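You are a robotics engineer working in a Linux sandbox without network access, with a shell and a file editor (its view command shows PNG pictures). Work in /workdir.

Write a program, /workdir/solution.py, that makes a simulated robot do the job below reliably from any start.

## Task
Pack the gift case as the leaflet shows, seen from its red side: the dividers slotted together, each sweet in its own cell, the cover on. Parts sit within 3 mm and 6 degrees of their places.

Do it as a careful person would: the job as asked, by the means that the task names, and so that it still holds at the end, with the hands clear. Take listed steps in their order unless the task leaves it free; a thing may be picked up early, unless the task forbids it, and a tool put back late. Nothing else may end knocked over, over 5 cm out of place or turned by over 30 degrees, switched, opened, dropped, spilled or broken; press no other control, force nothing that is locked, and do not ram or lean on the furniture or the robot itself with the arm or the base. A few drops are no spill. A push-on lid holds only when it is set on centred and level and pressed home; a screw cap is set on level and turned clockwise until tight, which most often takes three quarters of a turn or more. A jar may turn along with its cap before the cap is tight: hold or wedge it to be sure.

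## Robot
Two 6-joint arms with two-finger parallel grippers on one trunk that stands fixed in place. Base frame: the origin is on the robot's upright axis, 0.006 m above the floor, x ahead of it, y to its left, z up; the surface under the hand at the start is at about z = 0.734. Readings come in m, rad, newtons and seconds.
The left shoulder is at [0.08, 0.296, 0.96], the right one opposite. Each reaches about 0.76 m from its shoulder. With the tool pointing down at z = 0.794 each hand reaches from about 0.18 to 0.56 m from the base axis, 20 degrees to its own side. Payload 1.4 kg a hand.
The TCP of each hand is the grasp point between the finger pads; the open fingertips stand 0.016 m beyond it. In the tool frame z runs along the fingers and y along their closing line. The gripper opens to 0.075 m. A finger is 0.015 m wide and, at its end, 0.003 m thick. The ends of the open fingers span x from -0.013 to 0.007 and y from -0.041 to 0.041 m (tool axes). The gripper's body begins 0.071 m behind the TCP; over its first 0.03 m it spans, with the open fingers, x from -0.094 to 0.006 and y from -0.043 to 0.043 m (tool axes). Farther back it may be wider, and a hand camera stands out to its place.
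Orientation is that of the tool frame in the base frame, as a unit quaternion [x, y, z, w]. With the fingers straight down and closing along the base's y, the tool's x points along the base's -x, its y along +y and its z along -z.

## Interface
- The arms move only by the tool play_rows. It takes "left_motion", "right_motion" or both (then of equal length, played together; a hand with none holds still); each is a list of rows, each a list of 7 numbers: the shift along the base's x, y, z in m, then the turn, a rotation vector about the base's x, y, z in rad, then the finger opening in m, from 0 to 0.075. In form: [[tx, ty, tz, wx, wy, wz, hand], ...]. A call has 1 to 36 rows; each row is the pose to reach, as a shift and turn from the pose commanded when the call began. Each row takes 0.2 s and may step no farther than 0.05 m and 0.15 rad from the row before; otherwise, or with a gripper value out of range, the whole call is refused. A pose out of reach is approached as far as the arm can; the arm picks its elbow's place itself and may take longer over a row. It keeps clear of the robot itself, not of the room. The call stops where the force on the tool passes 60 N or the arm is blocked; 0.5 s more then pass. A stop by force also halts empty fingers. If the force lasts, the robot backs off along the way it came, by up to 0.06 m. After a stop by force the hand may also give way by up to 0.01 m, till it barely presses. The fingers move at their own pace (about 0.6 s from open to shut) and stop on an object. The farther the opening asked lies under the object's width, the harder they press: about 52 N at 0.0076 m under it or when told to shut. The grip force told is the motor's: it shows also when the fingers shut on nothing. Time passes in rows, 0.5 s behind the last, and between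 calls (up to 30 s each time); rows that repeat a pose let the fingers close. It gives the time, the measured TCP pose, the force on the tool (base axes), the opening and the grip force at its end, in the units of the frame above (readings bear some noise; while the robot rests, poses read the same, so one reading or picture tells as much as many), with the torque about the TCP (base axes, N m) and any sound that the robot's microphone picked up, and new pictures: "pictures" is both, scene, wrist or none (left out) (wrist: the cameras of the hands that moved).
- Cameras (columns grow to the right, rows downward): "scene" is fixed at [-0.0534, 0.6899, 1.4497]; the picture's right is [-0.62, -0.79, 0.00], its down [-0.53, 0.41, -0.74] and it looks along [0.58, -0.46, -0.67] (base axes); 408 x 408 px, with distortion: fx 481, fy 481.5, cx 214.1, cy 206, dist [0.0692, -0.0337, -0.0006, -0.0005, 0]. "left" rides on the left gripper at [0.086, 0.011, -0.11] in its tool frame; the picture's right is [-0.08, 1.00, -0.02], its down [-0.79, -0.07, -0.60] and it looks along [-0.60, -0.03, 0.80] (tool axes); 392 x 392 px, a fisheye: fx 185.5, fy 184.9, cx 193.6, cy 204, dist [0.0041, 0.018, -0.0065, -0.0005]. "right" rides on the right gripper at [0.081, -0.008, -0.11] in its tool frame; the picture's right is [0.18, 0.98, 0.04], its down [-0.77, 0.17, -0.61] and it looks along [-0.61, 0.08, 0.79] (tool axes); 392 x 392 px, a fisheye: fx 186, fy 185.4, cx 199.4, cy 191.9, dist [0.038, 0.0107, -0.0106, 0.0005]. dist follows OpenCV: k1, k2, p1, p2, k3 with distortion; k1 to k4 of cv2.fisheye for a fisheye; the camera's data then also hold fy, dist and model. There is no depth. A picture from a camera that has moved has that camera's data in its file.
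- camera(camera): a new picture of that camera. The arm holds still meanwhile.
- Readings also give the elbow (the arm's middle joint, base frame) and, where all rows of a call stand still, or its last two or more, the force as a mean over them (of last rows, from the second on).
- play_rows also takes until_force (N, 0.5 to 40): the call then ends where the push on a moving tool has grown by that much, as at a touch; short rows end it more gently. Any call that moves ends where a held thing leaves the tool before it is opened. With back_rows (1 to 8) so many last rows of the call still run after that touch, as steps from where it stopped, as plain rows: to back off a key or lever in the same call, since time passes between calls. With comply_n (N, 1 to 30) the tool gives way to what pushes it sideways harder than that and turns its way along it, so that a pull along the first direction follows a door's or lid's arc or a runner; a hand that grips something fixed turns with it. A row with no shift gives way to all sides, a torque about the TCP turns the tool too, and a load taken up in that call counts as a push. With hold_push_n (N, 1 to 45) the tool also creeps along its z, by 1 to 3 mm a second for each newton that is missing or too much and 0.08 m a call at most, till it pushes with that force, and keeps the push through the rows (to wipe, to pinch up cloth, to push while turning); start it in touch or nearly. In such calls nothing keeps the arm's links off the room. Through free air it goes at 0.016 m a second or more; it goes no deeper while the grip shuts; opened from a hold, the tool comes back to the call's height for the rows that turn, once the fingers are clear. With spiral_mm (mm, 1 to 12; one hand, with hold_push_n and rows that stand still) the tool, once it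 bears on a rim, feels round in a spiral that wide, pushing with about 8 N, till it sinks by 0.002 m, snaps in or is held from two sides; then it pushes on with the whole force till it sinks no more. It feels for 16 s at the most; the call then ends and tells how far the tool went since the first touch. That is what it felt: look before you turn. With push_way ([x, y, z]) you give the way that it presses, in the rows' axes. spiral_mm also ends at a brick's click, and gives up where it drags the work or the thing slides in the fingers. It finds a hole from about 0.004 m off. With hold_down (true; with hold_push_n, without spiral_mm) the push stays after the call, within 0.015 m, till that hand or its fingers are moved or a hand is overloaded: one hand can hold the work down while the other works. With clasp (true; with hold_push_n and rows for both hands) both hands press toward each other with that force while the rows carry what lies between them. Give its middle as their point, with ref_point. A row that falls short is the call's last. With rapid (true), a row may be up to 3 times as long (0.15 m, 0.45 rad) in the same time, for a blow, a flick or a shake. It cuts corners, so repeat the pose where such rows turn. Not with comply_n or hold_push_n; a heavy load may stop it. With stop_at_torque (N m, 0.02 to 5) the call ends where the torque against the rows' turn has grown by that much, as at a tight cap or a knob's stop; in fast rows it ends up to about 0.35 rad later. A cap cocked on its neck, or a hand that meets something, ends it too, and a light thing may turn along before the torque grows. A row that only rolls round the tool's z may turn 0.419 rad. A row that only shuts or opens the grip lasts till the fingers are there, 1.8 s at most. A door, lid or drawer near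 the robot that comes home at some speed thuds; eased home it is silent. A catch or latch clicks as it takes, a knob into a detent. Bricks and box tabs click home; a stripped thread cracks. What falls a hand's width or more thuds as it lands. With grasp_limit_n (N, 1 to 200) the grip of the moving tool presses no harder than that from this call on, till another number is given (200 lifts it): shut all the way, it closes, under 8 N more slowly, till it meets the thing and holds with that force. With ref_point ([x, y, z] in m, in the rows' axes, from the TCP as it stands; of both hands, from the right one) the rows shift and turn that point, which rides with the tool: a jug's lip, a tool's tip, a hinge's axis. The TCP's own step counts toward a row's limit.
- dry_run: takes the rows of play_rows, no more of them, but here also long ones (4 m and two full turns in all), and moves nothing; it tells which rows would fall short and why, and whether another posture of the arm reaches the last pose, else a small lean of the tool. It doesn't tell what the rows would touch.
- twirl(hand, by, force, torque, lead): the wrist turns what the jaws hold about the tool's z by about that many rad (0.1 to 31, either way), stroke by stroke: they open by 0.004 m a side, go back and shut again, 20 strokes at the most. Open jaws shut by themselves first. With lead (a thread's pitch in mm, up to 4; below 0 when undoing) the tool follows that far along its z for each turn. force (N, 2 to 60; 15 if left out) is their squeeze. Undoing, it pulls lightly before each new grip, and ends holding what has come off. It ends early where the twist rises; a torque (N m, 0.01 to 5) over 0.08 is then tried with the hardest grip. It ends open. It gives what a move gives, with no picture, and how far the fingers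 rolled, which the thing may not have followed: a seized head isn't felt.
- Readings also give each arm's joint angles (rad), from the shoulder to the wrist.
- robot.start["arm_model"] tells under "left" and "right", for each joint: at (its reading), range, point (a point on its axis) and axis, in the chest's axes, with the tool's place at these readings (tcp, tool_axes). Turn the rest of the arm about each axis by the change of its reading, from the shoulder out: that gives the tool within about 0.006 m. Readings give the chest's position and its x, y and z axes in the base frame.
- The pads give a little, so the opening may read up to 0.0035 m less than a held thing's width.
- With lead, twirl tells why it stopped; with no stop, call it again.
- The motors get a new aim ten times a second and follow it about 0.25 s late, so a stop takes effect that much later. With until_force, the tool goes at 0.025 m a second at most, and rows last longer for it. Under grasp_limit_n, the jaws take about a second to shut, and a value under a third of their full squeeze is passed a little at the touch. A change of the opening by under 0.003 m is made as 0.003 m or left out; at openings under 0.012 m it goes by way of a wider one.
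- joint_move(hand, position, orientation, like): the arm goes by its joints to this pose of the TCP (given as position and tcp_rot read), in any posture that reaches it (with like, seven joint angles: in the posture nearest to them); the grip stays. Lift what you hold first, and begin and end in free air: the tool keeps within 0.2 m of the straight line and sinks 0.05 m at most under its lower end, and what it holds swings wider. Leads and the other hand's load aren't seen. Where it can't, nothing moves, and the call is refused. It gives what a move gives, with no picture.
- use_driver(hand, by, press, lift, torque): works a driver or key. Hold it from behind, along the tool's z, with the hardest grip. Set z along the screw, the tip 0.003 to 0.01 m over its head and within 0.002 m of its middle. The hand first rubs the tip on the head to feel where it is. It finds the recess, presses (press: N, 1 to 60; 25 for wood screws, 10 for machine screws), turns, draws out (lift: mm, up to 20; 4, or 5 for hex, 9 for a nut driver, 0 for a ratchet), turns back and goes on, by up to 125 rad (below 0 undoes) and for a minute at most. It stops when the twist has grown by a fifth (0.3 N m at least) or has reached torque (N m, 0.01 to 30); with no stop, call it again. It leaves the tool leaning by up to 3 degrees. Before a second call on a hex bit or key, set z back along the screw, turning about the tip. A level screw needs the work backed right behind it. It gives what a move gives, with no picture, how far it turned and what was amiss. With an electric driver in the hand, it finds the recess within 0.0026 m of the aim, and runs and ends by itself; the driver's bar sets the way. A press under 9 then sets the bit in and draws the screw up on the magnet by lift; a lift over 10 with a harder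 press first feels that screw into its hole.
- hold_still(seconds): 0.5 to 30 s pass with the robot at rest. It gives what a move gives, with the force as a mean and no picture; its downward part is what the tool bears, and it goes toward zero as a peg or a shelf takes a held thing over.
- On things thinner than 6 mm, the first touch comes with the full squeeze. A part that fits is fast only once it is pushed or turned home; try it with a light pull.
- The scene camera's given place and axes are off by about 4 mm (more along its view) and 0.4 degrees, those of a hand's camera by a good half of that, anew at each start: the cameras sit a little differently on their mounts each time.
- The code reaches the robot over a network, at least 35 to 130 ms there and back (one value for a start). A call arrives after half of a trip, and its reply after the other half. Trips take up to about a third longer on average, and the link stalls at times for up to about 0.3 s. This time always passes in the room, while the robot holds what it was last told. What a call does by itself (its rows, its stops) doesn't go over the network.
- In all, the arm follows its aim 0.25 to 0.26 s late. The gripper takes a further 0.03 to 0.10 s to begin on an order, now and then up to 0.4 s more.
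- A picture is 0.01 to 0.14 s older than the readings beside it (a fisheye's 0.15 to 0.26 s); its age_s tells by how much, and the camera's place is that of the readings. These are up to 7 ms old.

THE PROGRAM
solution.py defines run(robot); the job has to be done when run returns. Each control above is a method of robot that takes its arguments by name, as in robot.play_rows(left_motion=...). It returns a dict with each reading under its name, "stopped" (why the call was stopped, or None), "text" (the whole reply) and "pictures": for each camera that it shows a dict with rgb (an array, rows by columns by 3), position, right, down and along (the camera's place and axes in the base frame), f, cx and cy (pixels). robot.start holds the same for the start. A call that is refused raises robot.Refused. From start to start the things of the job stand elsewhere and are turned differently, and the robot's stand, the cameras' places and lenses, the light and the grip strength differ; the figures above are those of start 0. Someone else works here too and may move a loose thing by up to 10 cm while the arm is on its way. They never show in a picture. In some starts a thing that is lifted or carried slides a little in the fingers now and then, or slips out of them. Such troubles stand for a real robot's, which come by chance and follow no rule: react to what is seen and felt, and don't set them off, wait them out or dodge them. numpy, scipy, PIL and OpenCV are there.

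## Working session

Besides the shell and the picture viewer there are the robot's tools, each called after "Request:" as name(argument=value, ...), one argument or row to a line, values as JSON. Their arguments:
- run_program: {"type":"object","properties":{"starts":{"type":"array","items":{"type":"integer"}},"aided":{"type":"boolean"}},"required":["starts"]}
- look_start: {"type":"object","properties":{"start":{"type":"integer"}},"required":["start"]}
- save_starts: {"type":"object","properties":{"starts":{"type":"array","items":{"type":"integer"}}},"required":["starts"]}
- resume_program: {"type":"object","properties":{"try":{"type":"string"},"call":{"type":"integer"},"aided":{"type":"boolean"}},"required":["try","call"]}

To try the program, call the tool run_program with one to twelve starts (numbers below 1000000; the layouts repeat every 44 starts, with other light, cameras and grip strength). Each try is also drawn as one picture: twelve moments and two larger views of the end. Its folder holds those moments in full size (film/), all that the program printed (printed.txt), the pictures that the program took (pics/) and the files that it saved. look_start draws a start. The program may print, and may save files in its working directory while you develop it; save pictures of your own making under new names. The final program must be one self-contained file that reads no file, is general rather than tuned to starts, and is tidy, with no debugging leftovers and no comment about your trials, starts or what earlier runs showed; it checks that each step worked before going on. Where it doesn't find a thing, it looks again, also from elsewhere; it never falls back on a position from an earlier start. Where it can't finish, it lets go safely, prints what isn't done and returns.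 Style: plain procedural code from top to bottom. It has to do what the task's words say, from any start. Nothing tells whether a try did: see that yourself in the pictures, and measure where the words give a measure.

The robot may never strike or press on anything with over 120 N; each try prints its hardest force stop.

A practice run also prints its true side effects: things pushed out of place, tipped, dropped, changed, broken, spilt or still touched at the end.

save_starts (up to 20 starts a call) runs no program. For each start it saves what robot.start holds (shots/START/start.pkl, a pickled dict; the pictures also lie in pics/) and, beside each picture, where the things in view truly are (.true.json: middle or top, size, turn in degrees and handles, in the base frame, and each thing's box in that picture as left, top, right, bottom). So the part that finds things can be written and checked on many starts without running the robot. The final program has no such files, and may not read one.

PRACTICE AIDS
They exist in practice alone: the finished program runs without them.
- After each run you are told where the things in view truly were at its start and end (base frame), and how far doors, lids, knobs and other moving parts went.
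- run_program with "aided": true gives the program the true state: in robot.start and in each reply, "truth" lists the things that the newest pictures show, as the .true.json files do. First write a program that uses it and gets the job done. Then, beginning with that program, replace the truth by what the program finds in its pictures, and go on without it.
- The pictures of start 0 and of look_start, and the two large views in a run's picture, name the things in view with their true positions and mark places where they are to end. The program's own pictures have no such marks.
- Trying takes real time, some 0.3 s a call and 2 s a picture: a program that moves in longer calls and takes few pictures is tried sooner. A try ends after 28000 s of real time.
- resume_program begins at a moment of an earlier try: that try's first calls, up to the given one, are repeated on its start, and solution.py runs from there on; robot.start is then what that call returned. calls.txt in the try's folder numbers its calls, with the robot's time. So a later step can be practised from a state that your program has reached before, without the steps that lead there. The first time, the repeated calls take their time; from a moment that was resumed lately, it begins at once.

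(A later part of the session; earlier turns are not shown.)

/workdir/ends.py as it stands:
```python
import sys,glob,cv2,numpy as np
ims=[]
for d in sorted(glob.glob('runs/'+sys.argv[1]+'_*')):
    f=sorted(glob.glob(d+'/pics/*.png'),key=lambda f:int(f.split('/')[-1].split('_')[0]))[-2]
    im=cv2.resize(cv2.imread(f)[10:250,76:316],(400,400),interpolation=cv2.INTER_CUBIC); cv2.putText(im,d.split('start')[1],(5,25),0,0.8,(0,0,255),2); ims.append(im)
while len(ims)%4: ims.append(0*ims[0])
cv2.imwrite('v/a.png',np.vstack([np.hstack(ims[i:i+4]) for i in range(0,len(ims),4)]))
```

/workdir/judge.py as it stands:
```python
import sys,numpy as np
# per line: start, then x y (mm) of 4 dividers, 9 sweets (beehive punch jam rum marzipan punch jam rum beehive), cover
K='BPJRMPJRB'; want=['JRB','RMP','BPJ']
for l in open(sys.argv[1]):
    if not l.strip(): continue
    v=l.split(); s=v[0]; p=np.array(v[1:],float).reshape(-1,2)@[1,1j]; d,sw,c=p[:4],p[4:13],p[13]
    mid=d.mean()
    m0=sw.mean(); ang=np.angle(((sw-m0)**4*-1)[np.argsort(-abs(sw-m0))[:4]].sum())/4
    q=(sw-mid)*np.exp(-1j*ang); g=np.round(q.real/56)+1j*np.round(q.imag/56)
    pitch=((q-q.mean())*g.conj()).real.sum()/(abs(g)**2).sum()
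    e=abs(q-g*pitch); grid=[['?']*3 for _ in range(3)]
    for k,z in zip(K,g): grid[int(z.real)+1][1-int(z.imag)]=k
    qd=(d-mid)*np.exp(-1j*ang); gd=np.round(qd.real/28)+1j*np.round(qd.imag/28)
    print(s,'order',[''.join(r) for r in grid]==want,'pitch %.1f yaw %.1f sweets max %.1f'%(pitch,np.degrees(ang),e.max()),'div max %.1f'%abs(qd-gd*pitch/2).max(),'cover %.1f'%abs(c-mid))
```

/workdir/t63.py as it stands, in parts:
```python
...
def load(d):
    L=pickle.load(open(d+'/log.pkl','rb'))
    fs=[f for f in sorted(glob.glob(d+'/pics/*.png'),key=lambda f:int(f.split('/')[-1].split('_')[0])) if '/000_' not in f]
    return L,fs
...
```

Request:
run_program(
  starts=[459,445,473,442,440,443,448,451,454,457,458,462],
)

```text
start 459: the program ran to its end; ended at 1547 s after 984 calls; force stops 0; side effects: none; picture: runs/068_start459/film.png
truly, at the start (base frame, m): green divider middle [0.343, -0.287, 0.766], turned -119.0 degrees; gold divider middle [0.398, -0.318, 0.766], turned -119.0 degrees; green divider middle [0.371, -0.302, 0.766], turned -119.0 degrees; gold divider middle [0.426, -0.333, 0.766], turned -119.0 degrees; beehive sweet middle [0.542, 0.154, 0.769], turned -74.0 degrees; punch cake middle [0.57, 0.261, 0.767], turned 129.0 degrees; jam biscuit middle [0.419, 0.327, 0.765], turned 53.0 degrees; rum ball middle [0.554, 0.307, 0.768], turned 139.0 degrees; marzipan dome middle [0.475, 0.25, 0.768], turned 39.0 degrees; punch cake middle [0.412, 0.259, 0.767], turned 23.0 degrees; jam biscuit middle [0.443, 0.162, 0.765], turned 113.0 degrees; rum ball middle [0.491, 0.338, 0.768], turned -111.0 degrees; beehive sweet middle [0.492, 0.151, 0.769], turned 38.0 degrees; clear cover middle [0.637, -0.335, 0.774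], turned -118.0 degrees; divider rack middle [0.384, -0.31, 0.755], turned -119.0 degrees; gift case middle [0.516, -0.046, 0.763], turned -86.0 degrees
truly, at the end (base frame, m): green divider middle [0.545, -0.044, 0.765], turned 94.0 degrees; gold divider middle [0.513, -0.016, 0.765], turned -177.0 degrees; green divider middle [0.486, -0.047, 0.765], turned -86.0 degrees; gold divider middle [0.517, -0.076, 0.765], turned -178.0 degrees; beehive sweet middle [0.46, -0.109, 0.77], turned -104.0 degrees; punch cake middle [0.519, -0.106, 0.769], turned 137.0 degrees; jam biscuit middle [0.453, 0.011, 0.767], turned 8.0 degrees; rum ball middle [0.512, 0.013, 0.77], turned 94.0 degrees; marzipan dome middle [0.516, -0.046, 0.769], turned 9.0 degrees; punch cake middle [0.573, -0.042, 0.769], turned -29.0 degrees; jam biscuit middle [0.579, -0.102, 0.767], turned 82.0 degrees; rum ball middle [0.457, -0.049, 0.77], turned -156.0 degrees; beehive sweet middle [0.572, 0.018, 0.77], turned -10.0 degrees; clear cover middle [0.515, -0.045, 0.794], turned -86.0 degrees; divider rack middle [0.387, -0.311, 0.755], turned -118.0 degrees; sweets tray middle [0.494, 0.244, 0.753], turned -91.0 degrees

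start 445: the program ran to its end; ended at 1341 s after 776 calls; force stops 0; side effects: none; picture: runs/068_start445/film.png
truly, at the start (base frame, m): green divider middle [0.351, -0.169, 0.754], turned -113.0 degrees; gold divider middle [0.41, -0.194, 0.754], turned -113.0 degrees; green divider middle [0.381, -0.182, 0.754], turned -113.0 degrees; gold divider middle [0.44, -0.207, 0.754], turned -113.0 degrees; beehive sweet middle [0.411, 0.386, 0.757], turned 44.0 degrees; punch cake middle [0.486, 0.425, 0.755], turned 127.0 degrees; jam biscuit middle [0.605, 0.299, 0.753], turned -156.0 degrees; rum ball middle [0.6, 0.366, 0.756], turned 120.0 degrees; marzipan dome middle [0.538, 0.275, 0.756], turned -136.0 degrees; punch cake middle [0.44, 0.338, 0.755], turned 105.0 degrees; jam biscuit middle [0.488, 0.265, 0.753], turned 69.0 degrees; rum ball middle [0.576, 0.422, 0.756], turned -93.0 degrees; beehive sweet middle [0.543, 0.35, 0.757], turned 80.0 degrees; clear cover middle [0.634, -0.242, 0.762], turned -88.0 degrees; divider rack middle [0.396, -0.188, 0.744], turned -113.0 degrees; gift case middle [0.535, 0.072, 0.752], turned -86.0 degrees
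truly, at the end (base frame, m): green divider middle [0.566, 0.074, 0.753], turned -86.0 degrees; gold divider middle [0.534, 0.102, 0.753], turned -176.0 degrees; green divider middle [0.506, 0.07, 0.753], turned -86.0 degrees; gold divider middle [0.538, 0.042, 0.753], turned -176.0 degrees; beehive sweet middle [0.592, 0.136, 0.759], turned 7.0 degrees; punch cake middle [0.595, 0.077, 0.757], turned 111.0 degrees; jam biscuit middle [0.473, 0.127, 0.755], turned -179.0 degrees; rum ball middle [0.477, 0.068, 0.758], turned 75.0 degrees; marzipan dome middle [0.536, 0.072, 0.758], turned -175.0 degrees; punch cake middle [0.541, 0.011, 0.757], turned 68.0 degrees; jam biscuit middle [0.6, 0.015, 0.755], turned 78.0 degrees; rum ball middle [0.532, 0.131, 0.758], turned -145.0 degrees; beehive sweet middle [0.481, 0.007, 0.759], turned 35.0 degrees; clear cover middle [0.535, 0.072, 0.783], turned -86.0 degrees; sweets tray middle [0.524, 0.349, 0.741], turned -69.0 degrees; divider rack middle [0.395, -0.188, 0.744], turned -113.0 degrees

start 473: the program ran to its end; ended at 1185 s after 758 calls; force stops 0; side effects: none; picture: runs/068_start473/film.png
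truly, at the start (base frame, m): green divider middle [0.426, -0.168, 0.749], turned -66.0 degrees; gold divider middle [0.483, -0.143, 0.749], turned -66.0 degrees; green divider middle [0.454, -0.155, 0.749], turned -66.0 degrees; gold divider middle [0.511, -0.13, 0.749], turned -66.0 degrees; beehive sweet middle [0.456, 0.45, 0.752], turned -176.0 degrees; punch cake middle [0.584, 0.311, 0.75], turned 46.0 degrees; jam biscuit middle [0.586, 0.39, 0.748], turned 175.0 degrees; rum ball middle [0.513, 0.46, 0.751], turned -159.0 degrees; marzipan dome middle [0.536, 0.327, 0.751], turned -177.0 degrees; punch cake middle [0.447, 0.397, 0.75], turned -107.0 degrees; jam biscuit middle [0.563, 0.467, 0.748], turned -51.0 degrees; rum ball middle [0.481, 0.307, 0.751], turned 136.0 degrees; beehive sweet middle [0.538, 0.38, 0.752], turned 115.0 degrees; clear cover middle [0.71, -0.175, 0.757], turned -178.0 degrees; divider rack middle [0.468, -0.149, 0.739], turned -66.0 degrees; gift case middle [0.545, 0.11, 0.747], turned -87.0 degrees
truly, at the end (base frame, m): green divider middle [0.575, 0.112, 0.748], turned -86.0 degrees; gold divider middle [0.543, 0.139, 0.748], turned 3.0 degrees; green divider middle [0.517, 0.108, 0.748], turned -87.0 degrees; gold divider middle [0.548, 0.081, 0.748], turned 3.0 degrees; beehive sweet middle [0.6, 0.171, 0.753], turned 154.0 degrees; punch cake middle [0.604, 0.113, 0.752], turned 18.0 degrees; jam biscuit middle [0.608, 0.054, 0.75], turned 138.0 degrees; rum ball middle [0.488, 0.107, 0.753], turned -173.0 degrees; marzipan dome middle [0.546, 0.109, 0.752], turned -132.0 degrees; punch cake middle [0.549, 0.053, 0.752], turned -159.0 degrees; jam biscuit middle [0.484, 0.164, 0.75], turned -66.0 degrees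; rum ball middle [0.543, 0.167, 0.753], turned 137.0 degrees; beehive sweet middle [0.491, 0.048, 0.753], turned 108.0 degrees; clear cover middle [0.546, 0.109, 0.777], turned -176.0 degrees; sweets tray middle [0.521, 0.392, 0.736], turned -83.0 degrees

start 442: the program ran to its end; ended at 1496 s after 909 calls; force stops 0; side effects: none; picture: runs/068_start442/film.png
truly, at the start (base frame, m): green divider middle [0.507, -0.271, 0.763], turned -82.0 degrees; gold divider middle [0.565, -0.263, 0.763], turned -82.0 degrees; green divider middle [0.536, -0.267, 0.763], turned -82.0 degrees; gold divider middle [0.594, -0.259, 0.763], turned -82.0 degrees; beehive sweet middle [0.478, 0.352, 0.766], turned 151.0 degrees; punch cake middle [0.606, 0.235, 0.765], turned -104.0 degrees; jam biscuit middle [0.545, 0.218, 0.763], turned -140.0 degrees; rum ball middle [0.444, 0.274, 0.766], turned 42.0 degrees; marzipan dome middle [0.402, 0.301, 0.765], turned 70.0 degrees; punch cake middle [0.533, 0.353, 0.765], turned -147.0 degrees; jam biscuit middle [0.46, 0.19, 0.763], turned -79.0 degrees; rum ball middle [0.552, 0.309, 0.766], turned 77.0 degrees; beehive sweet middle [0.511, 0.253, 0.766], turned -147.0 degrees; clear cover middle [0.727, -0.235, 0.771], turned -90.0 degrees; sweets tray middle [0.505, 0.279, 0.751], turned -65.0 degrees; divider rack middle [0.55, -0.265, 0.753], turned -82.0 degrees
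truly, at the end (base frame, m): green divider middle [0.609, 0.017, 0.762], turned 94.0 degrees; gold divider middle [0.58, 0.043, 0.762], turned 5.0 degrees; green divider middle [0.555, 0.013, 0.762], turned 94.0 degrees; gold divider middle [0.583, -0.012, 0.762], turned 5.0 degrees; beehive sweet middle [0.531, -0.042, 0.767], turned 105.0 degrees; punch cake middle [0.586, -0.039, 0.766], turned -125.0 degrees; jam biscuit middle [0.525, 0.067, 0.764], turned -171.0 degrees; rum ball middle [0.578, 0.071, 0.767], turned 12.0 degrees; marzipan dome middle [0.583, 0.015, 0.766], turned 33.0 degrees; punch cake middle [0.639, 0.018, 0.766], turned -170.0 degrees; jam biscuit middle [0.641, -0.035, 0.764], turned -125.0 degrees; rum ball middle [0.529, 0.013, 0.767], turned 32.0 degrees; beehive sweet middle [0.634, 0.075, 0.767], turned -162.0 degrees; clear cover middle [0.583, 0.016, 0.789], turned -86.0 degrees; sweets tray middle [0.505, 0.279, 0.751], turned -65.0 degrees; divider rack middle [0.552, -0.265, 0.753], turned -83.0 degrees

start 440: the program ran to its end; ended at 1178 s after 704 calls; force stops 0; side effects: none; picture: runs/068_start440/film.png
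truly, at the start (base frame, m): green divider middle [0.441, -0.129, 0.749], turned -83.0 degrees; gold divider middle [0.499, -0.123, 0.749], turned -83.0 degrees; green divider middle [0.47, -0.126, 0.749], turned -83.0 degrees; gold divider middle [0.528, -0.119, 0.749], turned -83.0 degrees; beehive sweet middle [0.296, 0.398, 0.752], turned 42.0 degrees; punch cake middle [0.481, 0.285, 0.751], turned 52.0 degrees; jam biscuit middle [0.392, 0.391, 0.749], turned -2.0 degrees; rum ball middle [0.312, 0.263, 0.752], turned 33.0 degrees; marzipan dome middle [0.342, 0.325, 0.752], turned 34.0 degrees; punch cake middle [0.37, 0.274, 0.751], turned -133.0 degrees; jam biscuit middle [0.454, 0.346, 0.749], turned 59.0 degrees; rum ball middle [0.458, 0.414, 0.752], turned 134.0 degrees; beehive sweet middle [0.402, 0.335, 0.752], turned 142.0 degrees; clear cover middle [0.68, -0.239, 0.756], turned 86.0 degrees; sweets tray middle [0.389, 0.344, 0.738], turned -82.0 degrees; gift case middle [0.545, 0.089, 0.747], turned -84.0 degrees
truly, at the end (base frame, m): green divider middle [0.571, 0.092, 0.748], turned -84.0 degrees; gold divider middle [0.541, 0.116, 0.748], turned 7.0 degrees; green divider middle [0.517, 0.087, 0.748], turned -84.0 degrees; gold divider middle [0.547, 0.062, 0.748], turned -174.0 degrees; beehive sweet middle [0.498, 0.03, 0.753], turned -54.0 degrees; punch cake middle [0.599, 0.096, 0.752], turned 22.0 degrees; jam biscuit middle [0.485, 0.136, 0.75], turned -54.0 degrees; rum ball middle [0.492, 0.083, 0.753], turned 33.0 degrees; marzipan dome middle [0.544, 0.089, 0.752], turned -11.0 degrees; punch cake middle [0.551, 0.036, 0.752], turned -163.0 degrees; jam biscuit middle [0.604, 0.042, 0.75], turned 22.0 degrees; rum ball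 middle [0.539, 0.141, 0.753], turned 82.0 degrees; beehive sweet middle [0.593, 0.149, 0.753], turned 93.0 degrees; clear cover middle [0.544, 0.088, 0.775], turned 96.0 degrees; sweets tray middle [0.389, 0.344, 0.738], turned -82.0 degrees

start 443: the program ran to its end; ended at 1315 s after 736 calls; force stops 0; side effects: none; picture: runs/068_start443/film.png
truly, at the start (base frame, m): green divider middle [0.315, -0.249, 0.752], turned -82.0 degrees; gold divider middle [0.373, -0.241, 0.751], turned -82.0 degrees; green divider middle [0.344, -0.245, 0.752], turned -82.0 degrees; gold divider middle [0.401, -0.237, 0.751], turned -82.0 degrees; beehive sweet middle [0.418, 0.184, 0.755], turned -136.0 degrees; punch cake middle [0.482, 0.314, 0.753], turned -31.0 degrees; jam biscuit middle [0.462, 0.15, 0.751], turned -119.0 degrees; rum ball middle [0.423, 0.244, 0.754], turned -83.0 degrees; marzipan dome middle [0.429, 0.338, 0.754], turned 172.0 degrees; punch cake middle [0.326, 0.217, 0.753], turned 101.0 degrees; jam biscuit middle [0.528, 0.305, 0.751], turned 27.0 degrees; rum ball middle [0.51, 0.213, 0.754], turned 169.0 degrees; beehive sweet middle [0.373, 0.304, 0.755], turned -172.0 degrees; clear cover middle [0.622, -0.301, 0.759], turned -61.0 degrees; divider rack middle [0.358, -0.243, 0.742], turned -82.0 degrees; gift case middle [0.516, -0.025, 0.749], turned -91.0 degrees
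truly, at the end (base frame, m): green divider middle [0.544, -0.025, 0.751], turned 89.0 degrees; gold divider middle [0.517, 0.003, 0.75], turned 179.0 degrees; green divider middle [0.49, -0.024, 0.751], turned -91.0 degrees; gold divider middle [0.517, -0.052, 0.751], turned 179.0 degrees; beehive sweet middle [0.463, -0.077, 0.755], turned -166.0 degrees; punch cake middle [0.515, -0.078, 0.754], turned -69.0 degrees; jam biscuit middle [0.57, -0.079, 0.752], turned -134.0 degrees; rum ball middle [0.518, 0.03, 0.755], turned -121.0 degrees; marzipan dome middle [0.516, -0.024, 0.754], turned 120.0 degrees; punch cake middle [0.572, -0.026, 0.754], turned 72.0 degrees; jam biscuit middle [0.465, 0.03, 0.752], turned -19.0 degrees; rum ball middle [0.462, -0.024, 0.755], turned 131.0 degrees; beehive sweet middle [0.571, 0.028, 0.755], turned 150.0 degrees; clear cover middle [0.518, -0.025, 0.777], turned -1.0 degrees; divider rack middle [0.358, -0.243, 0.742], turned -82.0 degrees; sweets tray middle [0.439, 0.254, 0.74], turned -117.0 degrees

start 448: the program ran to its end; ended at 1489 s after 812 calls; force stops 0; side effects: none; picture: runs/068_start448/film.png
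truly, at the start (base frame, m): green divider middle [0.413, -0.274, 0.764], turned -95.0 degrees; gold divider middle [0.469, -0.279, 0.764], turned -95.0 degrees; green divider middle [0.441, -0.277, 0.764], turned -95.0 degrees; gold divider middle [0.497, -0.282, 0.764], turned -95.0 degrees; beehive sweet middle [0.451, 0.17, 0.767], turned -10.0 degrees; punch cake middle [0.461, 0.328, 0.766], turned 49.0 degrees; jam biscuit middle [0.404, 0.307, 0.764], turned -126.0 degrees; rum ball middle [0.549, 0.325, 0.767], turned 131.0 degrees; marzipan dome middle [0.515, 0.166, 0.766], turned 30.0 degrees; punch cake middle [0.544, 0.256, 0.766], turned -114.0 degrees; jam biscuit middle [0.378, 0.158, 0.764], turned -110.0 degrees; rum ball middle [0.457, 0.244, 0.767], turned 70.0 degrees; beehive sweet middle [0.408, 0.234, 0.767], turned -52.0 degrees; clear cover middle [0.626, -0.275, 0.771], turned -97.0 degrees; divider rack middle [0.455, -0.278, 0.755], turned -95.0 degrees; sweets tray middle [0.471, 0.245, 0.753], turned -94.0 degrees
truly, at the end (base frame, m): green divider middle [0.529, -0.047, 0.763], turned 88.0 degrees; gold divider middle [0.504, -0.019, 0.763], turned 177.0 degrees; green divider middle [0.477, -0.044, 0.763], turned -92.0 degrees; gold divider middle [0.502, -0.072, 0.763], turned 177.0 degrees; beehive sweet middle [0.558, 0.005, 0.768], turned -26.0 degrees; punch cake middle [0.501, -0.097, 0.766], turned -3.0 degrees; jam biscuit middle [0.454, 0.01, 0.764], turned 180.0 degrees; rum ball middle [0.451, -0.043, 0.767], turned 79.0 degrees; marzipan dome middle [0.503, -0.045, 0.767], turned -5.0 degrees; punch cake middle [0.555, -0.048, 0.766], turned -151.0 degrees; jam biscuit middle [0.553, -0.101, 0.764], turned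 -117.0 degrees; rum ball middle [0.505, 0.007, 0.767], turned 28.0 degrees; beehive sweet middle [0.448, -0.095, 0.768], turned -91.0 degrees; clear cover middle [0.502, -0.046, 0.789], turned -92.0 degrees; divider rack middle [0.455, -0.278, 0.755], turned -95.0 degrees; sweets tray middle [0.471, 0.245, 0.753], turned -94.0 degrees

start 451: the program ran to its end; ended at 1130 s after 722 calls; force stops 0; side effects: none; picture: runs/068_start451/film.png
truly, at the start (base frame, m): green divider middle [0.348, -0.162, 0.761], turned -61.0 degrees; gold divider middle [0.404, -0.131, 0.761], turned -61.0 degrees; green divider middle [0.376, -0.146, 0.761], turned -61.0 degrees; gold divider middle [0.432, -0.116, 0.761], turned -61.0 degrees; beehive sweet middle [0.481, 0.429, 0.764], turned -87.0 degrees; punch cake middle [0.451, 0.302, 0.762], turned 68.0 degrees; jam biscuit middle [0.343, 0.456, 0.76], turned 140.0 degrees; rum ball middle [0.377, 0.306, 0.763], turned 77.0 degrees; marzipan dome middle [0.48, 0.351, 0.763], turned -17.0 degrees; punch cake middle [0.349, 0.377, 0.762], turned -28.0 degrees; jam biscuit middle [0.415, 0.346, 0.76], turned 92.0 degrees; rum ball middle [0.399, 0.426, 0.763], turned -82.0 degrees; beehive sweet middle [0.316, 0.321, 0.764], turned -108.0 degrees; clear cover middle [0.616, -0.171, 0.769], turned -94.0 degrees; divider rack middle [0.39, -0.139, 0.75], turned -61.0 degrees; gift case middle [0.467, 0.13, 0.758], turned -85.0 degrees
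truly, at the end (base frame, m): green divider middle [0.498, 0.134, 0.76], turned -85.0 degrees; gold divider middle [0.466, 0.161, 0.759], turned 5.0 degrees; green divider middle [0.438, 0.129, 0.76], turned -85.0 degrees; gold divider middle [0.471, 0.101, 0.759], turned 5.0 degrees; beehive sweet middle [0.522, 0.196, 0.765], turned -101.0 degrees; punch cake middle [0.473, 0.072, 0.763], turned 68.0 degrees; jam biscuit middle [0.403, 0.186, 0.761], turned 110.0 degrees; rum ball middle [0.463, 0.19, 0.764], turned 69.0 degrees; marzipan dome middle [0.468, 0.131, 0.764], turned -25.0 degrees; punch cake middle [0.527, 0.136, 0.763], turned -43.0 degrees; jam biscuit middle [0.533, 0.077, 0.761], turned 40.0 degrees; rum ball middle [0.408, 0.126, 0.764], turned -104.0 degrees; beehive sweet middle [0.413, 0.067, 0.765], turned -108.0 degrees; clear cover middle [0.468, 0.132, 0.789], turned -85.0 degrees; sweets tray middle [0.398, 0.368, 0.748], turned -98.0 degrees; divider rack middle [0.39, -0.139, 0.75], turned -62.0 degrees

start 454: the program ran to its end; ended at 1290 s after 749 calls; force stops 0; side effects: none; picture: runs/068_start454/film.png
truly, at the start (base frame, m): green divider middle [0.373, -0.288, 0.755], turned -64.0 degrees; gold divider middle [0.424, -0.263, 0.755], turned -64.0 degrees; green divider middle [0.398, -0.276, 0.755], turned -64.0 degrees; gold divider middle [0.45, -0.251, 0.755], turned -64.0 degrees; beehive sweet middle [0.385, 0.176, 0.758], turned 53.0 degrees; punch cake middle [0.486, 0.116, 0.757], turned 41.0 degrees; jam biscuit middle [0.379, 0.251, 0.755], turned -178.0 degrees; rum ball middle [0.525, 0.174, 0.758], turned -179.0 degrees; marzipan dome middle [0.428, 0.108, 0.757], turned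 -107.0 degrees; punch cake middle [0.492, 0.276, 0.757], turned 96.0 degrees; jam biscuit middle [0.357, 0.136, 0.755], turned -66.0 degrees; rum ball middle [0.442, 0.24, 0.758], turned -67.0 degrees; beehive sweet middle [0.425, 0.198, 0.758], turned -52.0 degrees; clear cover middle [0.625, -0.249, 0.762], turned -106.0 degrees; divider rack middle [0.411, -0.269, 0.745], turned -64.0 degrees; gift case middle [0.512, -0.038, 0.753], turned -88.0 degrees
truly, at the end (base frame, m): green divider middle [0.539, -0.038, 0.754], turned 91.0 degrees; gold divider middle [0.512, -0.012, 0.754], turned 0.0 degrees; green divider middle [0.486, -0.038, 0.754], turned 91.0 degrees; gold divider middle [0.514, -0.064, 0.754], turned 0.0 degrees; beehive sweet middle [0.564, 0.016, 0.759], turned 38.0 degrees; punch cake middle [0.565, -0.037, 0.757], turned 33.0 degrees; jam biscuit middle [0.459, 0.015, 0.755], turned 145.0 degrees; rum ball middle [0.512, 0.015, 0.758], turned 151.0 degrees; marzipan dome middle [0.513, -0.038, 0.758], turned -107.0 degrees; punch cake middle [0.514, -0.09, 0.757], turned 51.0 degrees; jam biscuit middle [0.566, -0.09, 0.755], turned -74.0 degrees; rum ball middle [0.46, -0.039, 0.758], turned -105.0 degrees; beehive sweet middle [0.461, -0.092, 0.759], turned -119.0 degrees; clear cover middle [0.513, -0.037, 0.78], turned -89.0 degrees; divider rack middle [0.411, -0.269, 0.745], turned -64.0 degrees; sweets tray middle [0.435, 0.185, 0.744], turned -89.0 degrees

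start 457: the program ran to its end; ended at 1485 s after 947 calls; force stops 0; side effects: none; picture: runs/068_start457/film.png
truly, at the start (base frame, m): green divider middle [0.245, -0.178, 0.746], turned -96.0 degrees; gold divider middle [0.301, -0.184, 0.746], turned -96.0 degrees; green divider middle [0.273, -0.181, 0.746], turned -96.0 degrees; gold divider middle [0.328, -0.187, 0.746], turned -96.0 degrees; beehive sweet middle [0.467, 0.269, 0.749], turned -122.0 degrees; punch cake middle [0.414, 0.18, 0.748], turned 109.0 degrees; jam biscuit middle [0.523, 0.172, 0.746], turned 149.0 degrees; rum ball middle [0.417, 0.312, 0.749], turned 74.0 degrees; marzipan dome middle [0.47, 0.139, 0.748], turned -60.0 degrees; punch cake middle [0.39, 0.258, 0.748], turned -7.0 degrees; jam biscuit middle [0.442, 0.232, 0.746], turned -57.0 degrees; rum ball middle [0.522, 0.244, 0.749], turned -165.0 degrees; beehive sweet middle [0.349, 0.194, 0.749], turned 66.0 degrees; clear cover middle [0.474, -0.371, 0.753], turned 155.0 degrees; divider rack middle [0.287, -0.182, 0.737], turned -96.0 degrees; sweets tray middle [0.457, 0.225, 0.735], turned -122.0 degrees
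truly, at the end (base frame, m): green divider middle [0.493, -0.055, 0.745], turned 86.0 degrees; gold divider middle [0.469, -0.027, 0.745], turned 176.0 degrees; green divider middle [0.441, -0.052, 0.745], turned -93.0 degrees; gold divider middle [0.466, -0.08, 0.745], turned 176.0 degrees; beehive sweet middle [0.413, -0.102, 0.75], turned 171.0 degrees; punch cake middle [0.519, -0.056, 0.748], turned 92.0 degrees; jam biscuit middle [0.518, -0.108, 0.747], turned 126.0 degrees; rum ball middle [0.47, -0.001, 0.749], turned 21.0 degrees; marzipan dome middle [0.467, -0.053, 0.749], turned -94.0 degrees; punch cake middle [0.465, -0.105, 0.748], turned -53.0 degrees; jam biscuit middle [0.417, 0.003, 0.747], turned -95.0 degrees; rum ball middle [0.415, -0.049, 0.749], turned 149.0 degrees; beehive sweet middle [0.522, -0.004, 0.75], turned 51.0 degrees; clear cover middle [0.467, -0.052, 0.771], turned 177.0 degrees; divider rack middle [0.289, -0.183, 0.737], turned -96.0 degrees; sweets tray middle [0.457, 0.225, 0.735], turned -122.0 degrees

start 458: the program ran to its end; ended at 1724 s after 832 calls; force stops 0; side effects: none; picture: runs/068_start458/film.png
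truly, at the start (base frame, m): green divider middle [0.43, -0.235, 0.745], turned -114.0 degrees; gold divider middle [0.481, -0.258, 0.745], turned -114.0 degrees; green divider middle [0.456, -0.246, 0.745], turned -114.0 degrees; gold divider middle [0.507, -0.269, 0.745], turned -114.0 degrees; beehive sweet middle [0.616, 0.28, 0.749], turned 79.0 degrees; punch cake middle [0.599, 0.144, 0.747], turned 120.0 degrees; jam biscuit middle [0.62, 0.234, 0.745], turned 127.0 degrees; rum ball middle [0.503, 0.319, 0.748], turned 11.0 degrees; marzipan dome middle [0.552, 0.187, 0.748], turned 53.0 degrees; punch cake middle [0.508, 0.228, 0.747], turned 63.0 degrees; jam biscuit middle [0.483, 0.155, 0.745], turned -121.0 degrees; rum ball middle [0.553, 0.291, 0.748], turned -125.0 degrees; beehive sweet middle [0.549, 0.246, 0.749], turned 157.0 degrees; clear cover middle [0.695, -0.411, 0.752], turned 76.0 degrees; divider rack middle [0.468, -0.252, 0.736], turned -114.0 degrees
truly, at the end (base frame, m): green divider middle [0.623, -0.025, 0.744], turned 85.0 degrees; gold divider middle [0.599, 0.003, 0.744], turned 176.0 degrees; green divider middle [0.571, -0.021, 0.744], turned 85.0 degrees; gold divider middle [0.595, -0.049, 0.744], turned 176.0 degrees; beehive sweet middle [0.653, 0.029, 0.749], turned 77.0 degrees; punch cake middle [0.593, -0.073, 0.748], turned 105.0 degrees; jam biscuit middle [0.549, 0.033, 0.746], turned 83.0 degrees; rum ball middle [0.601, 0.03, 0.749], turned -32.0 degrees; marzipan dome middle [0.597, -0.021, 0.748], turned 32.0 degrees; punch cake middle [0.65, -0.025, 0.748], turned 49.0 degrees; jam biscuit middle [0.645, -0.078, 0.746], turned -172.0 degrees; rum ball middle [0.544, -0.018, 0.749], turned -175.0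 degrees; beehive sweet middle [0.542, -0.069, 0.749], turned 83.0 degrees; clear cover middle [0.597, -0.022, 0.77], turned 86.0 degrees; divider rack middle [0.467, -0.252, 0.736], turned -115.0 degrees

start 462: the program ran to its end; ended at 1235 s after 716 calls; force stops 0; side effects: none; picture: runs/068_start462/film.png
truly, at the start (base frame, m): green divider middle [0.366, -0.257, 0.75], turned -80.0 degrees; gold divider middle [0.428, -0.246, 0.749], turned -80.0 degrees; green divider middle [0.397, -0.252, 0.75], turned -80.0 degrees; gold divider middle [0.459, -0.24, 0.749], turned -80.0 degrees; beehive sweet middle [0.483, 0.26, 0.753], turned 103.0 degrees; punch cake middle [0.38, 0.218, 0.751], turned -64.0 degrees; jam biscuit middle [0.491, 0.324, 0.749], turned -37.0 degrees; rum ball middle [0.546, 0.271, 0.752], turned -122.0 degrees; marzipan dome middle [0.447, 0.218, 0.752], turned 60.0 degrees; punch cake middle [0.41, 0.314, 0.751], turned 133.0 degrees; jam biscuit middle [0.517, 0.209, 0.749], turned -32.0 degrees; rum ball middle [0.561, 0.341, 0.752], turned -161.0 degrees; beehive sweet middle [0.454, 0.365, 0.753], turned 94.0 degrees; clear cover middle [0.636, -0.308, 0.757], turned -105.0 degrees; gift case middle [0.52, 0.001, 0.747], turned -90.0 degrees; divider rack middle [0.412, -0.249, 0.739], turned -80.0 degrees
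truly, at the end (base frame, m): green divider middle [0.551, 0.0, 0.748], turned 90.0 degrees; gold divider middle [0.522, 0.03, 0.748], turned 179.0 degrees; green divider middle [0.493, 0.001, 0.748], turned -90.0 degrees; gold divider middle [0.522, -0.028, 0.748], turned 179.0 degrees; beehive sweet middle [0.463, -0.057, 0.754], turned 58.0 degrees; punch cake middle [0.58, 0.001, 0.752], turned -125.0 degrees; jam biscuit middle [0.464, 0.061, 0.75], turned -45.0 degrees; rum ball middle [0.464, 0.001, 0.753], turned -122.0 degrees; marzipan dome middle [0.521, 0.001, 0.753], turned 22.0 degrees; punch cake middle [0.521, -0.057, 0.752], turned 88.0 degrees; jam biscuit middle [0.58, -0.057, 0.75], turned -61.0 degrees; rum ball middle [0.522, 0.06, 0.753], turned -168.0 degrees; beehive sweet middle [0.58, 0.059, 0.754], turned 49.0 degrees; clear cover middle [0.522, 0.002, 0.777], turned -90.0 degrees; divider rack middle [0.411, -0.249, 0.739], turned -80.0 degrees; sweets tray middle [0.479, 0.28, 0.737], turned -108.0 degrees
```

```bash
cd /workdir && cat > r068.txt <<'EOF'
459 545 -44 513 -16 486 -47 517 -76 460 -109 519 -106 453 11 512 13 516 -46 573 -42 579 -102 457 -49 572 18 515 -45
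445 566 74 534 102 506 70 538 42 592 136 595 77 473 127 477 68 536 72 541 11 600 15 532 131 481 7 535 72
473 575 112 543 139 517 108 548 81 600 171 604 113 608 54 488 107 546 109 549 53 484 164 543 167 491 48 546 109
442 609 17 580 43 555 13 583 -12 531 -42 586 -39 525 67 578 71 583 15 639 18 641 -35 529 13 634 75 583 16
440 571 92 541 116 517 87 547 62 498 30 599 96 485 136 492 83 544 89 551 36 604 42 539 141 593 149 544 88
443 544 -25 517 3 490 -24 517 -52 463 -77 515 -78 570 -79 518 30 516 -24 572 -26 465 30 462 -24 571 28 518 -25
448 529 -47 504 -19 477 -44 502 -72 558 5 501 -97 454 10 451 -43 503 -45 555 -48 553 -101 505 7 448 -95 502 -46
451 498 134 466 161 438 129 471 101 522 196 473 72 403 186 463 190 468 131 527 136 533 77 408 126 413 67 468 132
454 539 -38 512 -12 486 -38 514 -64 564 16 565 -37 459 15 512 15 513 -38 514 -90 566 -90 460 -39 461 -92 513 -37
457 493 -55 469 -27 441 -52 466 -80 413 -102 519 -56 518 -108 470 -1 467 -53 465 -105 417 3 415 -49 522 -4 467 -52
458 623 -25 599 3 571 -21 595 -49 653 29 593 -73 549 33 601 30 597 -21 650 -25 645 -78 544 -18 542 -69 597 -22
462 551 0 522 30 493 1 522 -28 463 -57 580 1 464 61 464 1 521 1 521 -57 580 -57 522 60 580 59 522 2
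EOF
python3 judge.py r068.txt; cat runs/068_*/printed.txt; python3 ends.py 068; for d in runs/068_*; do echo $d $(awk '{$1=$2=$3="";print}' $d/calls.txt | sort | uniq -c | tr '\n' ' '); done; cmp solution.py bak/solution_068.py && echo same; grep -nE "open\(|pickle|imwrite|imread|^import|^from" solution.py; grep -niE "trial|start [0-9]|earlier run|TODO" solution.py; sed -n 1,22p solution.py
```

```text
459 order True pitch 59.5 yaw 3.4 sweets max 1.7 div max 0.7 cover 0.8
445 order True pitch 59.9 yaw 3.9 sweets max 1.5 div max 0.1 cover 1.0
473 order True pitch 58.1 yaw 3.4 sweets max 1.7 div max 1.0 cover 1.0
442 order True pitch 54.9 yaw 3.7 sweets max 2.5 div max 0.8 cover 1.5
440 order True pitch 53.6 yaw 6.5 sweets max 1.9 div max 0.9 cover 1.2
443 order True pitch 53.8 yaw -0.9 sweets max 1.4 div max 0.8 cover 1.1
448 order True pitch 52.4 yaw -3.0 sweets max 1.1 div max 0.5 cover 1.1
451 order True pitch 59.7 yaw 4.9 sweets max 0.9 div max 0.6 cover 0.8
454 order True pitch 52.8 yaw 0.9 sweets max 1.1 div max 0.9 cover 1.0
457 order True pitch 52.3 yaw -2.9 sweets max 1.9 div max 0.6 cover 1.5
458 order True pitch 52.2 yaw -3.8 sweets max 3.4 div max 0.3 cover 1.0
462 order True pitch 58.3 yaw -0.4 sweets max 1.5 div max 0.6 cover 1.2
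runs/068_start440 159 camera 85 hold_still 460 play_rows
runs/068_start442 175 camera 150 hold_still 584 play_rows
runs/068_start443 163 camera 65 hold_still 508 play_rows
runs/068_start445 160 camera 130 hold_still 2 joint_move 484 play_rows
runs/068_start448 166 camera 125 hold_still 521 play_rows
runs/068_start451 150 camera 125 hold_still 447 play_rows
runs/068_start454 150 camera 135 hold_still 464 play_rows
runs/068_start457 189 camera 115 hold_still 643 play_rows
runs/068_start458 170 camera 90 hold_still 2 joint_move 570 play_rows
runs/068_start459 199 camera 145 hold_still 640 play_rows
runs/068_start462 148 camera 105 hold_still 463 play_rows
runs/068_start473 158 camera 145 hold_still 455 play_rows
same
1:import cv2
2:import numpy as np
3:from scipy.linalg import block_diag
4:from scipy.optimize import linear_sum_assignment
5:from scipy.spatial import ConvexHull
6:from scipy.spatial.transform import Rotation
444:    """Draws each of many trial motions x toward the edge candidates near it; gives them with their scores."""
import cv2
import numpy as np
from scipy.linalg import block_diag
from scipy.optimize import linear_sum_assignment
from scipy.spatial import ConvexHull
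from scipy.spatial.transform import Rotation

# ---------------------------------------------------------------- rigid motions

MM = 0.001
DEG = np.pi / 180


def turn(v):
    return Rotation.from_rotvec(np.reshape(v, (-1, 3))).as_matrix().reshape(np.shape(v) + (3,))


def turn_vector(R):
    return Rotation.from_matrix(R.reshape(-1, 3, 3)).as_rotvec().reshape(R.shape[:-1])


def pose(R=np.eye(3), p=(0, 0, 0)):
```

View /workdir/v/a.png

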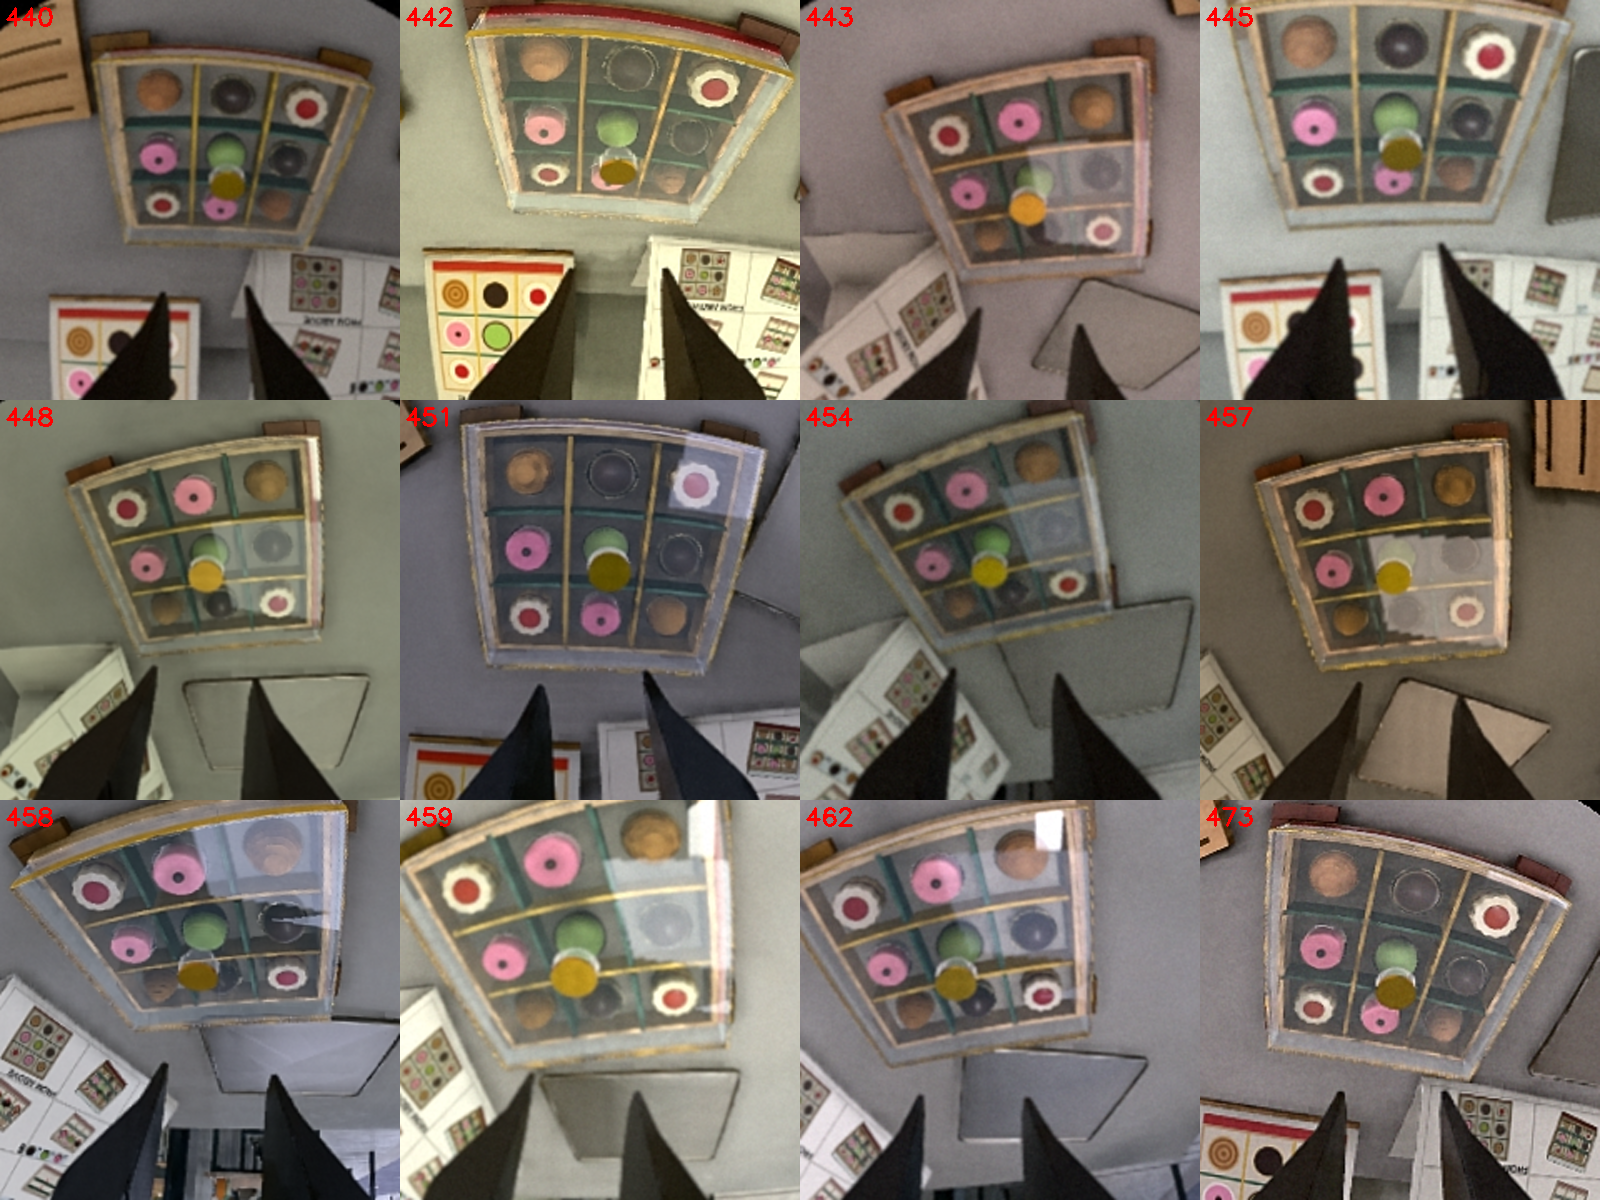

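```bash
cd /workdir && cat > t70.py <<'EOF'
import sys,json,glob,numpy as np
np.set_printoptions(precision=1,suppress=True,linewidth=200)
SC={}
for s in range(44):
    for f in glob.glob(f'shots/{s}/pics/*.true.json')+glob.glob(f'runs/*_start{s}/pics/*.true.json')[:40]:
        d=json.load(open(f)); d=d if isinstance(d,list) else d.get('things',d)
        t=[t for t in d if t['name']=='gift case']
        if t: SC[s]=(t[0]['size'][0]/0.184,t[0]['centre'],t[0]['yaw']); break
E=[];X=[];N=[]
for f in sys.argv[1:]:
  for l in open(f):
    v=l.split()
    if not v: continue
    s=int(v[0]); p=np.array(v[1:],float).reshape(-1,2)@[1,1j]; d,sw,c=p[:4],p[4:13],p[13]
    mid=d.mean(); m0=sw.mean(); ang=np.angle(((sw-m0)**4*-1)[np.argsort(-abs(sw-m0))[:4]].sum())/4
    q=(sw-mid)*np.exp(-1j*ang); g=np.round(q.real/56)+1j*np.round(q.imag/56)
    a=((q-q.mean())*g.conj()).sum()/(abs(g)**2).sum(); q=q*np.exp(-1j*np.angle(a)); e=q-g*abs(a)
    o=np.lexsort((-g.imag,g.real)); E.append(e[o]); X.append(mid.real); N.append(s)
    if abs(e).max()>2.1: print(s,SC.get(s%44),np.round(mid,1),'\n  x',e[o].real,'\n  y',e[o].imag)
E=np.array(E);X=np.array(X)
print('cells J R B | R M P | B P J')
for name,m in (('all',X>0),('near',X<510),('far',X>550)):
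    print(name,m.sum(),'\n x',E[m].real.mean(0),'\n y',E[m].imag.mean(0),'\n sd',E[m].std(0))
print(np.sort(abs(E).max(1)))
EOF
python3 t70.py r059.txt r065.txt r066.txt r068.txt; grep -n "hold_still" -B8 -A8 solution.py | head -70; grep -n "^def sweet_solids" -B14 -A16 solution.py; grep -n "^def best_eye" -A12 solution.py
```

```text
258 None (511.5-4.8j) 
  x [ 0.1 -0.1  1.7  0.7  0.5  1.2  2.3  0.   0.8] 
  y [-1.4  0.   0.3 -0.7 -0.3 -0.9 -0.  -1.5 -0.1]
262 (1.0597826086956523, [0.525, -0.08, 0.76], -90.0) (525.8-78j) 
  x [-0.7  0.9 -1.5  0.7  0.3 -0.2  1.   0.6  1.2] 
  y [-1.3 -1.6 -0.9 -2.7 -2.  -0.3 -1.1 -1.4  0.3]
442 None (581.8+15.2j) 
  x [ 1.5  2.2  0.7 -0.3  1.2  0.9  0.9  2.4  1.1] 
  y [ 0.2  1.   1.   0.9 -0.3  0.5  1.4 -0.8  1.1]
458 None (597-23j) 
  x [ 0.5 -1.   0.5  0.4 -0.1 -0.6  0.1  0.8 -0.5] 
  y [0.4 1.4 2.5 0.9 2.  2.  3.5 1.6 0.6]
cells J R B | R M P | B P J
all 47 
 x [ 0.2  0.3  0.3  0.1 -0.   0.3  0.3  0.3  0.4] 
 y [ 0.1  0.1  0.2 -0.3  0.   0.   0.1  0.  -0.1] 
 sd [1.  0.9 1.  0.9 1.  0.9 1.1 1.1 0.9]
near 19 
 x [ 0.2  0.2  0.5  0.  -0.   0.3  0.3  0.3  0.6] 
 y [ 0.2  0.2  0.3 -0.2  0.1  0.1  0.  -0.  -0.1] 
 sd [0.9 0.8 0.7 0.8 0.8 0.8 0.9 0.9 0.7]
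far 9 
 x [ 0.3  0.5  0.   0.  -0.2  0.4 -0.1  0.5  0.3] 
 y [ 0.1  0.3  0.2 -0.3 -0.  -0.1  0.3  0.1 -0.2] 
 sd [1.  1.2 1.2 1.1 1.4 1.1 1.5 1.2 1. ]
[0.8 0.9 1.  1.1 1.2 1.2 1.2 1.2 1.2 1.2 1.3 1.3 1.3 1.3 1.3 1.3 1.4 1.4 1.5 1.5 1.5 1.5 1.5 1.6 1.6 1.6 1.6 1.6 1.6 1.7 1.7 1.7 1.7 1.7 1.7 1.7 1.8 1.8 1.8 1.8 1.8 1.9 1.9 2.3 2.5 2.7 3.5]
671-    counts = np.linalg.norm(to_six(inverse(poses[:-1]) @ poses[1:]) / np.repeat([0.046, 0.14], 3), axis=1).astype(int) + 2
672-    return tool_at(links, np.concatenate([np.linspace(a, b, count)[1:] for a, b, count in zip(path, path[1:], counts)]))
673-
674-
675-def mean_squeeze(job, hand):
676-    """The grip's force, as a mean of readings."""
677-    readings = []
678-    for _ in range(5):
679:        note_readings(job, job["robot"].hold_still(seconds=0.5))
680-        readings.append(job[hand]["squeeze"])
681-    return np.mean(readings)
682-
683-
684-def play(job, hand, path, opening=None, **options):
685-    """Moves a hand through these joint readings, one row each. Tells whether it got to the end."""
686-    arm, links = job[hand], job[hand]["links"]
687-    run_up = np.linspace(aimed_joints(job, hand), path[0], int(abs(path[0] - aimed_joints(job, hand)).max() / 0.02) + 2)[:-1]
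275-    near, far = (CELL - NOTCH) / 2, (CELL + NOTCH) / 2
276-    pieces = [box(x, thick, notched) for x in ((-end, -far), (-near, near), (far, end))]
277-    return [(corners, material) for corners in pieces + [box((-end, end), thick, whole)]]
278-
279-
280-def slot_pose(slot):
281-    return shift(RACK_SLOTS[slot], 0, RACK_SEAT) @ spin("z", np.pi / 2)
282-
283-
284-def rack_solids():
285-    x, y, z = RACK_SIZE
286-    return [(box((-x / 2, x / 2), (-y / 2, y / 2), (0, z)), RACK)]
287-
288-
289:def sweet_solids(kind):
290-    """The part of a sweet that tells its kind, and its cup or base."""
291-    arc = np.radians([-25, 0, 20, 40, 60, 80])
292-    parts = {BEEHIVE: [([(17.8, 0.8), (17.5, 5.9), (15.6, 12.9), (11.8, 20.9), (7, 26.9), (3.5, 30)], BEEHIVE)],
293-             PUNCH: [([(15.6, 10), (15.6, 22.4), (14.1, 23.9)], PUNCH), ([(14.8, 0), (16.8, 11)], CUP)],
294-             JAM: [([(9.15, 15), (9.15, 21.5)], JAM), ([(17.05, 10.2), (17.05, 13)], JAM),
295-                   ([(16.2, 0), (17, 3), (17, 18.45), (15.95, 21.45)], CUP)],
296-             RUM: [(zip(13.6 * np.cos(arc), 14.8 + 14.3 * np.sin(arc)), RUM), ([(15, 0), (17.05, 13.8)], CUP)],
297-             MARZIPAN: [(zip(16.3 * np.cos(arc), 14.5 + 15.4 * np.sin(arc)), MARZIPAN), ([(15, 0), (17.9, 11.3)], CUP)]}[kind]
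298-    return [(lathe(profile), material) for profile, material in parts]
299-
300-
301-def cover_solids():
302-    """All that shows of the clear cover is the gold seal on its knob, and from outside the gold band round its top."""
303-    band = [(r, z) for r in (91.5, 92.1) for z in (COVER_PLATE - 6, COVER_PLATE + 0.05)]
304-    body, seal = box((-91.5, 91.5), (-91.5, 91.5), (0, COVER_PLATE)), lathe([(KNOB, COVER_TOP - 3), (KNOB, COVER_TOP)], 24)
305-    return mitred_walls(band, [BAND] * 4) + [(body, ANYTHING), (seal, SEAL)]
1021:def best_eye(job, hand, point):
1022-    """This hand, unless it is too far away to look down on a point and the other one is clearly nearer."""
1023-    away = {one: np.linalg.norm((point - job[one]["links"]["root"])[:2]) for one in HANDS}
1024-    return min(HANDS, key=lambda one: max(away[one], 0.5) + 0.04 * (one != hand))
1025-
1026-
1027-def calibrate_mount(job, hand, views):
1028-    """Finds where the camera truly sits from the fingertips, which alone stay sharp in the mean of its pictures."""
1029-    own, mount = [view for view in views if view["hand"] == hand], job[hand]["mount"]
1030-    mean = prepare(dict(own[0], rgb=np.mean([view["rgb"] for view in own], 0)))
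1031-    fingers = make_model(fingertip_solids(job[hand]["width"] / MM), 1.5, ANYTHING)
1032-    fit = fit_pose(mean, fingers, inverse(mount), leeway(2.5 * MM, 0.15 * DEG, mount[:3, 3]))
1033-    if fit["share"] > 0.4:
```

```bash
cd /workdir && cat > t71.py <<'EOF'
import glob,re,numpy as np
np.set_printoptions(precision=2,suppress=True,linewidth=200)
R={}
for f in sorted(glob.glob('runs/05[3-8]_*/dbg.txt')):
    for l in open(f):
        m=re.match(r"\[(\d+)\] result \((\d), (\d)\) (\S+) \[(.*?)\] (\S+) \('(\w+)\s?\w*', \[(.*?)\]",l)
        if m:
            a=np.array(m[5].split(),float)[:2]; t=np.array(m[8].split(','),float)[:2]
            if abs(a-t).max()<5: R.setdefault((m[2],m[3],m[7]),[]).append(a-t)
for k in sorted(R):
    e=np.array(R[k]); print(k,len(e),e.mean(0),e.std(0),np.percentile(np.linalg.norm(e,axis=1),[90,99]))
EOF
python3 t71.py
```

```text
('0', '0', 'jam') 80 [ 0.02 -0.2 ] [0.54 0.55] [1.11 1.62]
('0', '1', 'rum') 81 [-0.01 -0.09] [0.65 0.66] [1.39 2.02]
('0', '2', 'beehi') 82 [ 0.08 -0.08] [0.64 0.68] [1.46 1.74]
('1', '0', 'rum') 87 [-0.11 -0.17] [0.66 0.55] [1.3  2.03]
('1', '1', 'marzi') 78 [ 0.2  -0.09] [0.65 0.46] [1.3  1.78]
('1', '2', 'punch') 99 [ 0.1  -0.16] [0.65 0.57] [1.28 1.5 ]
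('2', '0', 'beehi') 99 [-0.1  -0.05] [0.79 0.55] [1.34 3.31]
('2', '1', 'punch') 100 [-0.16  0.03] [0.77 0.58] [1.22 3.27]
('2', '2', 'jam') 98 [0.08 0.  ] [0.63 0.55] [1.36 1.67]
```

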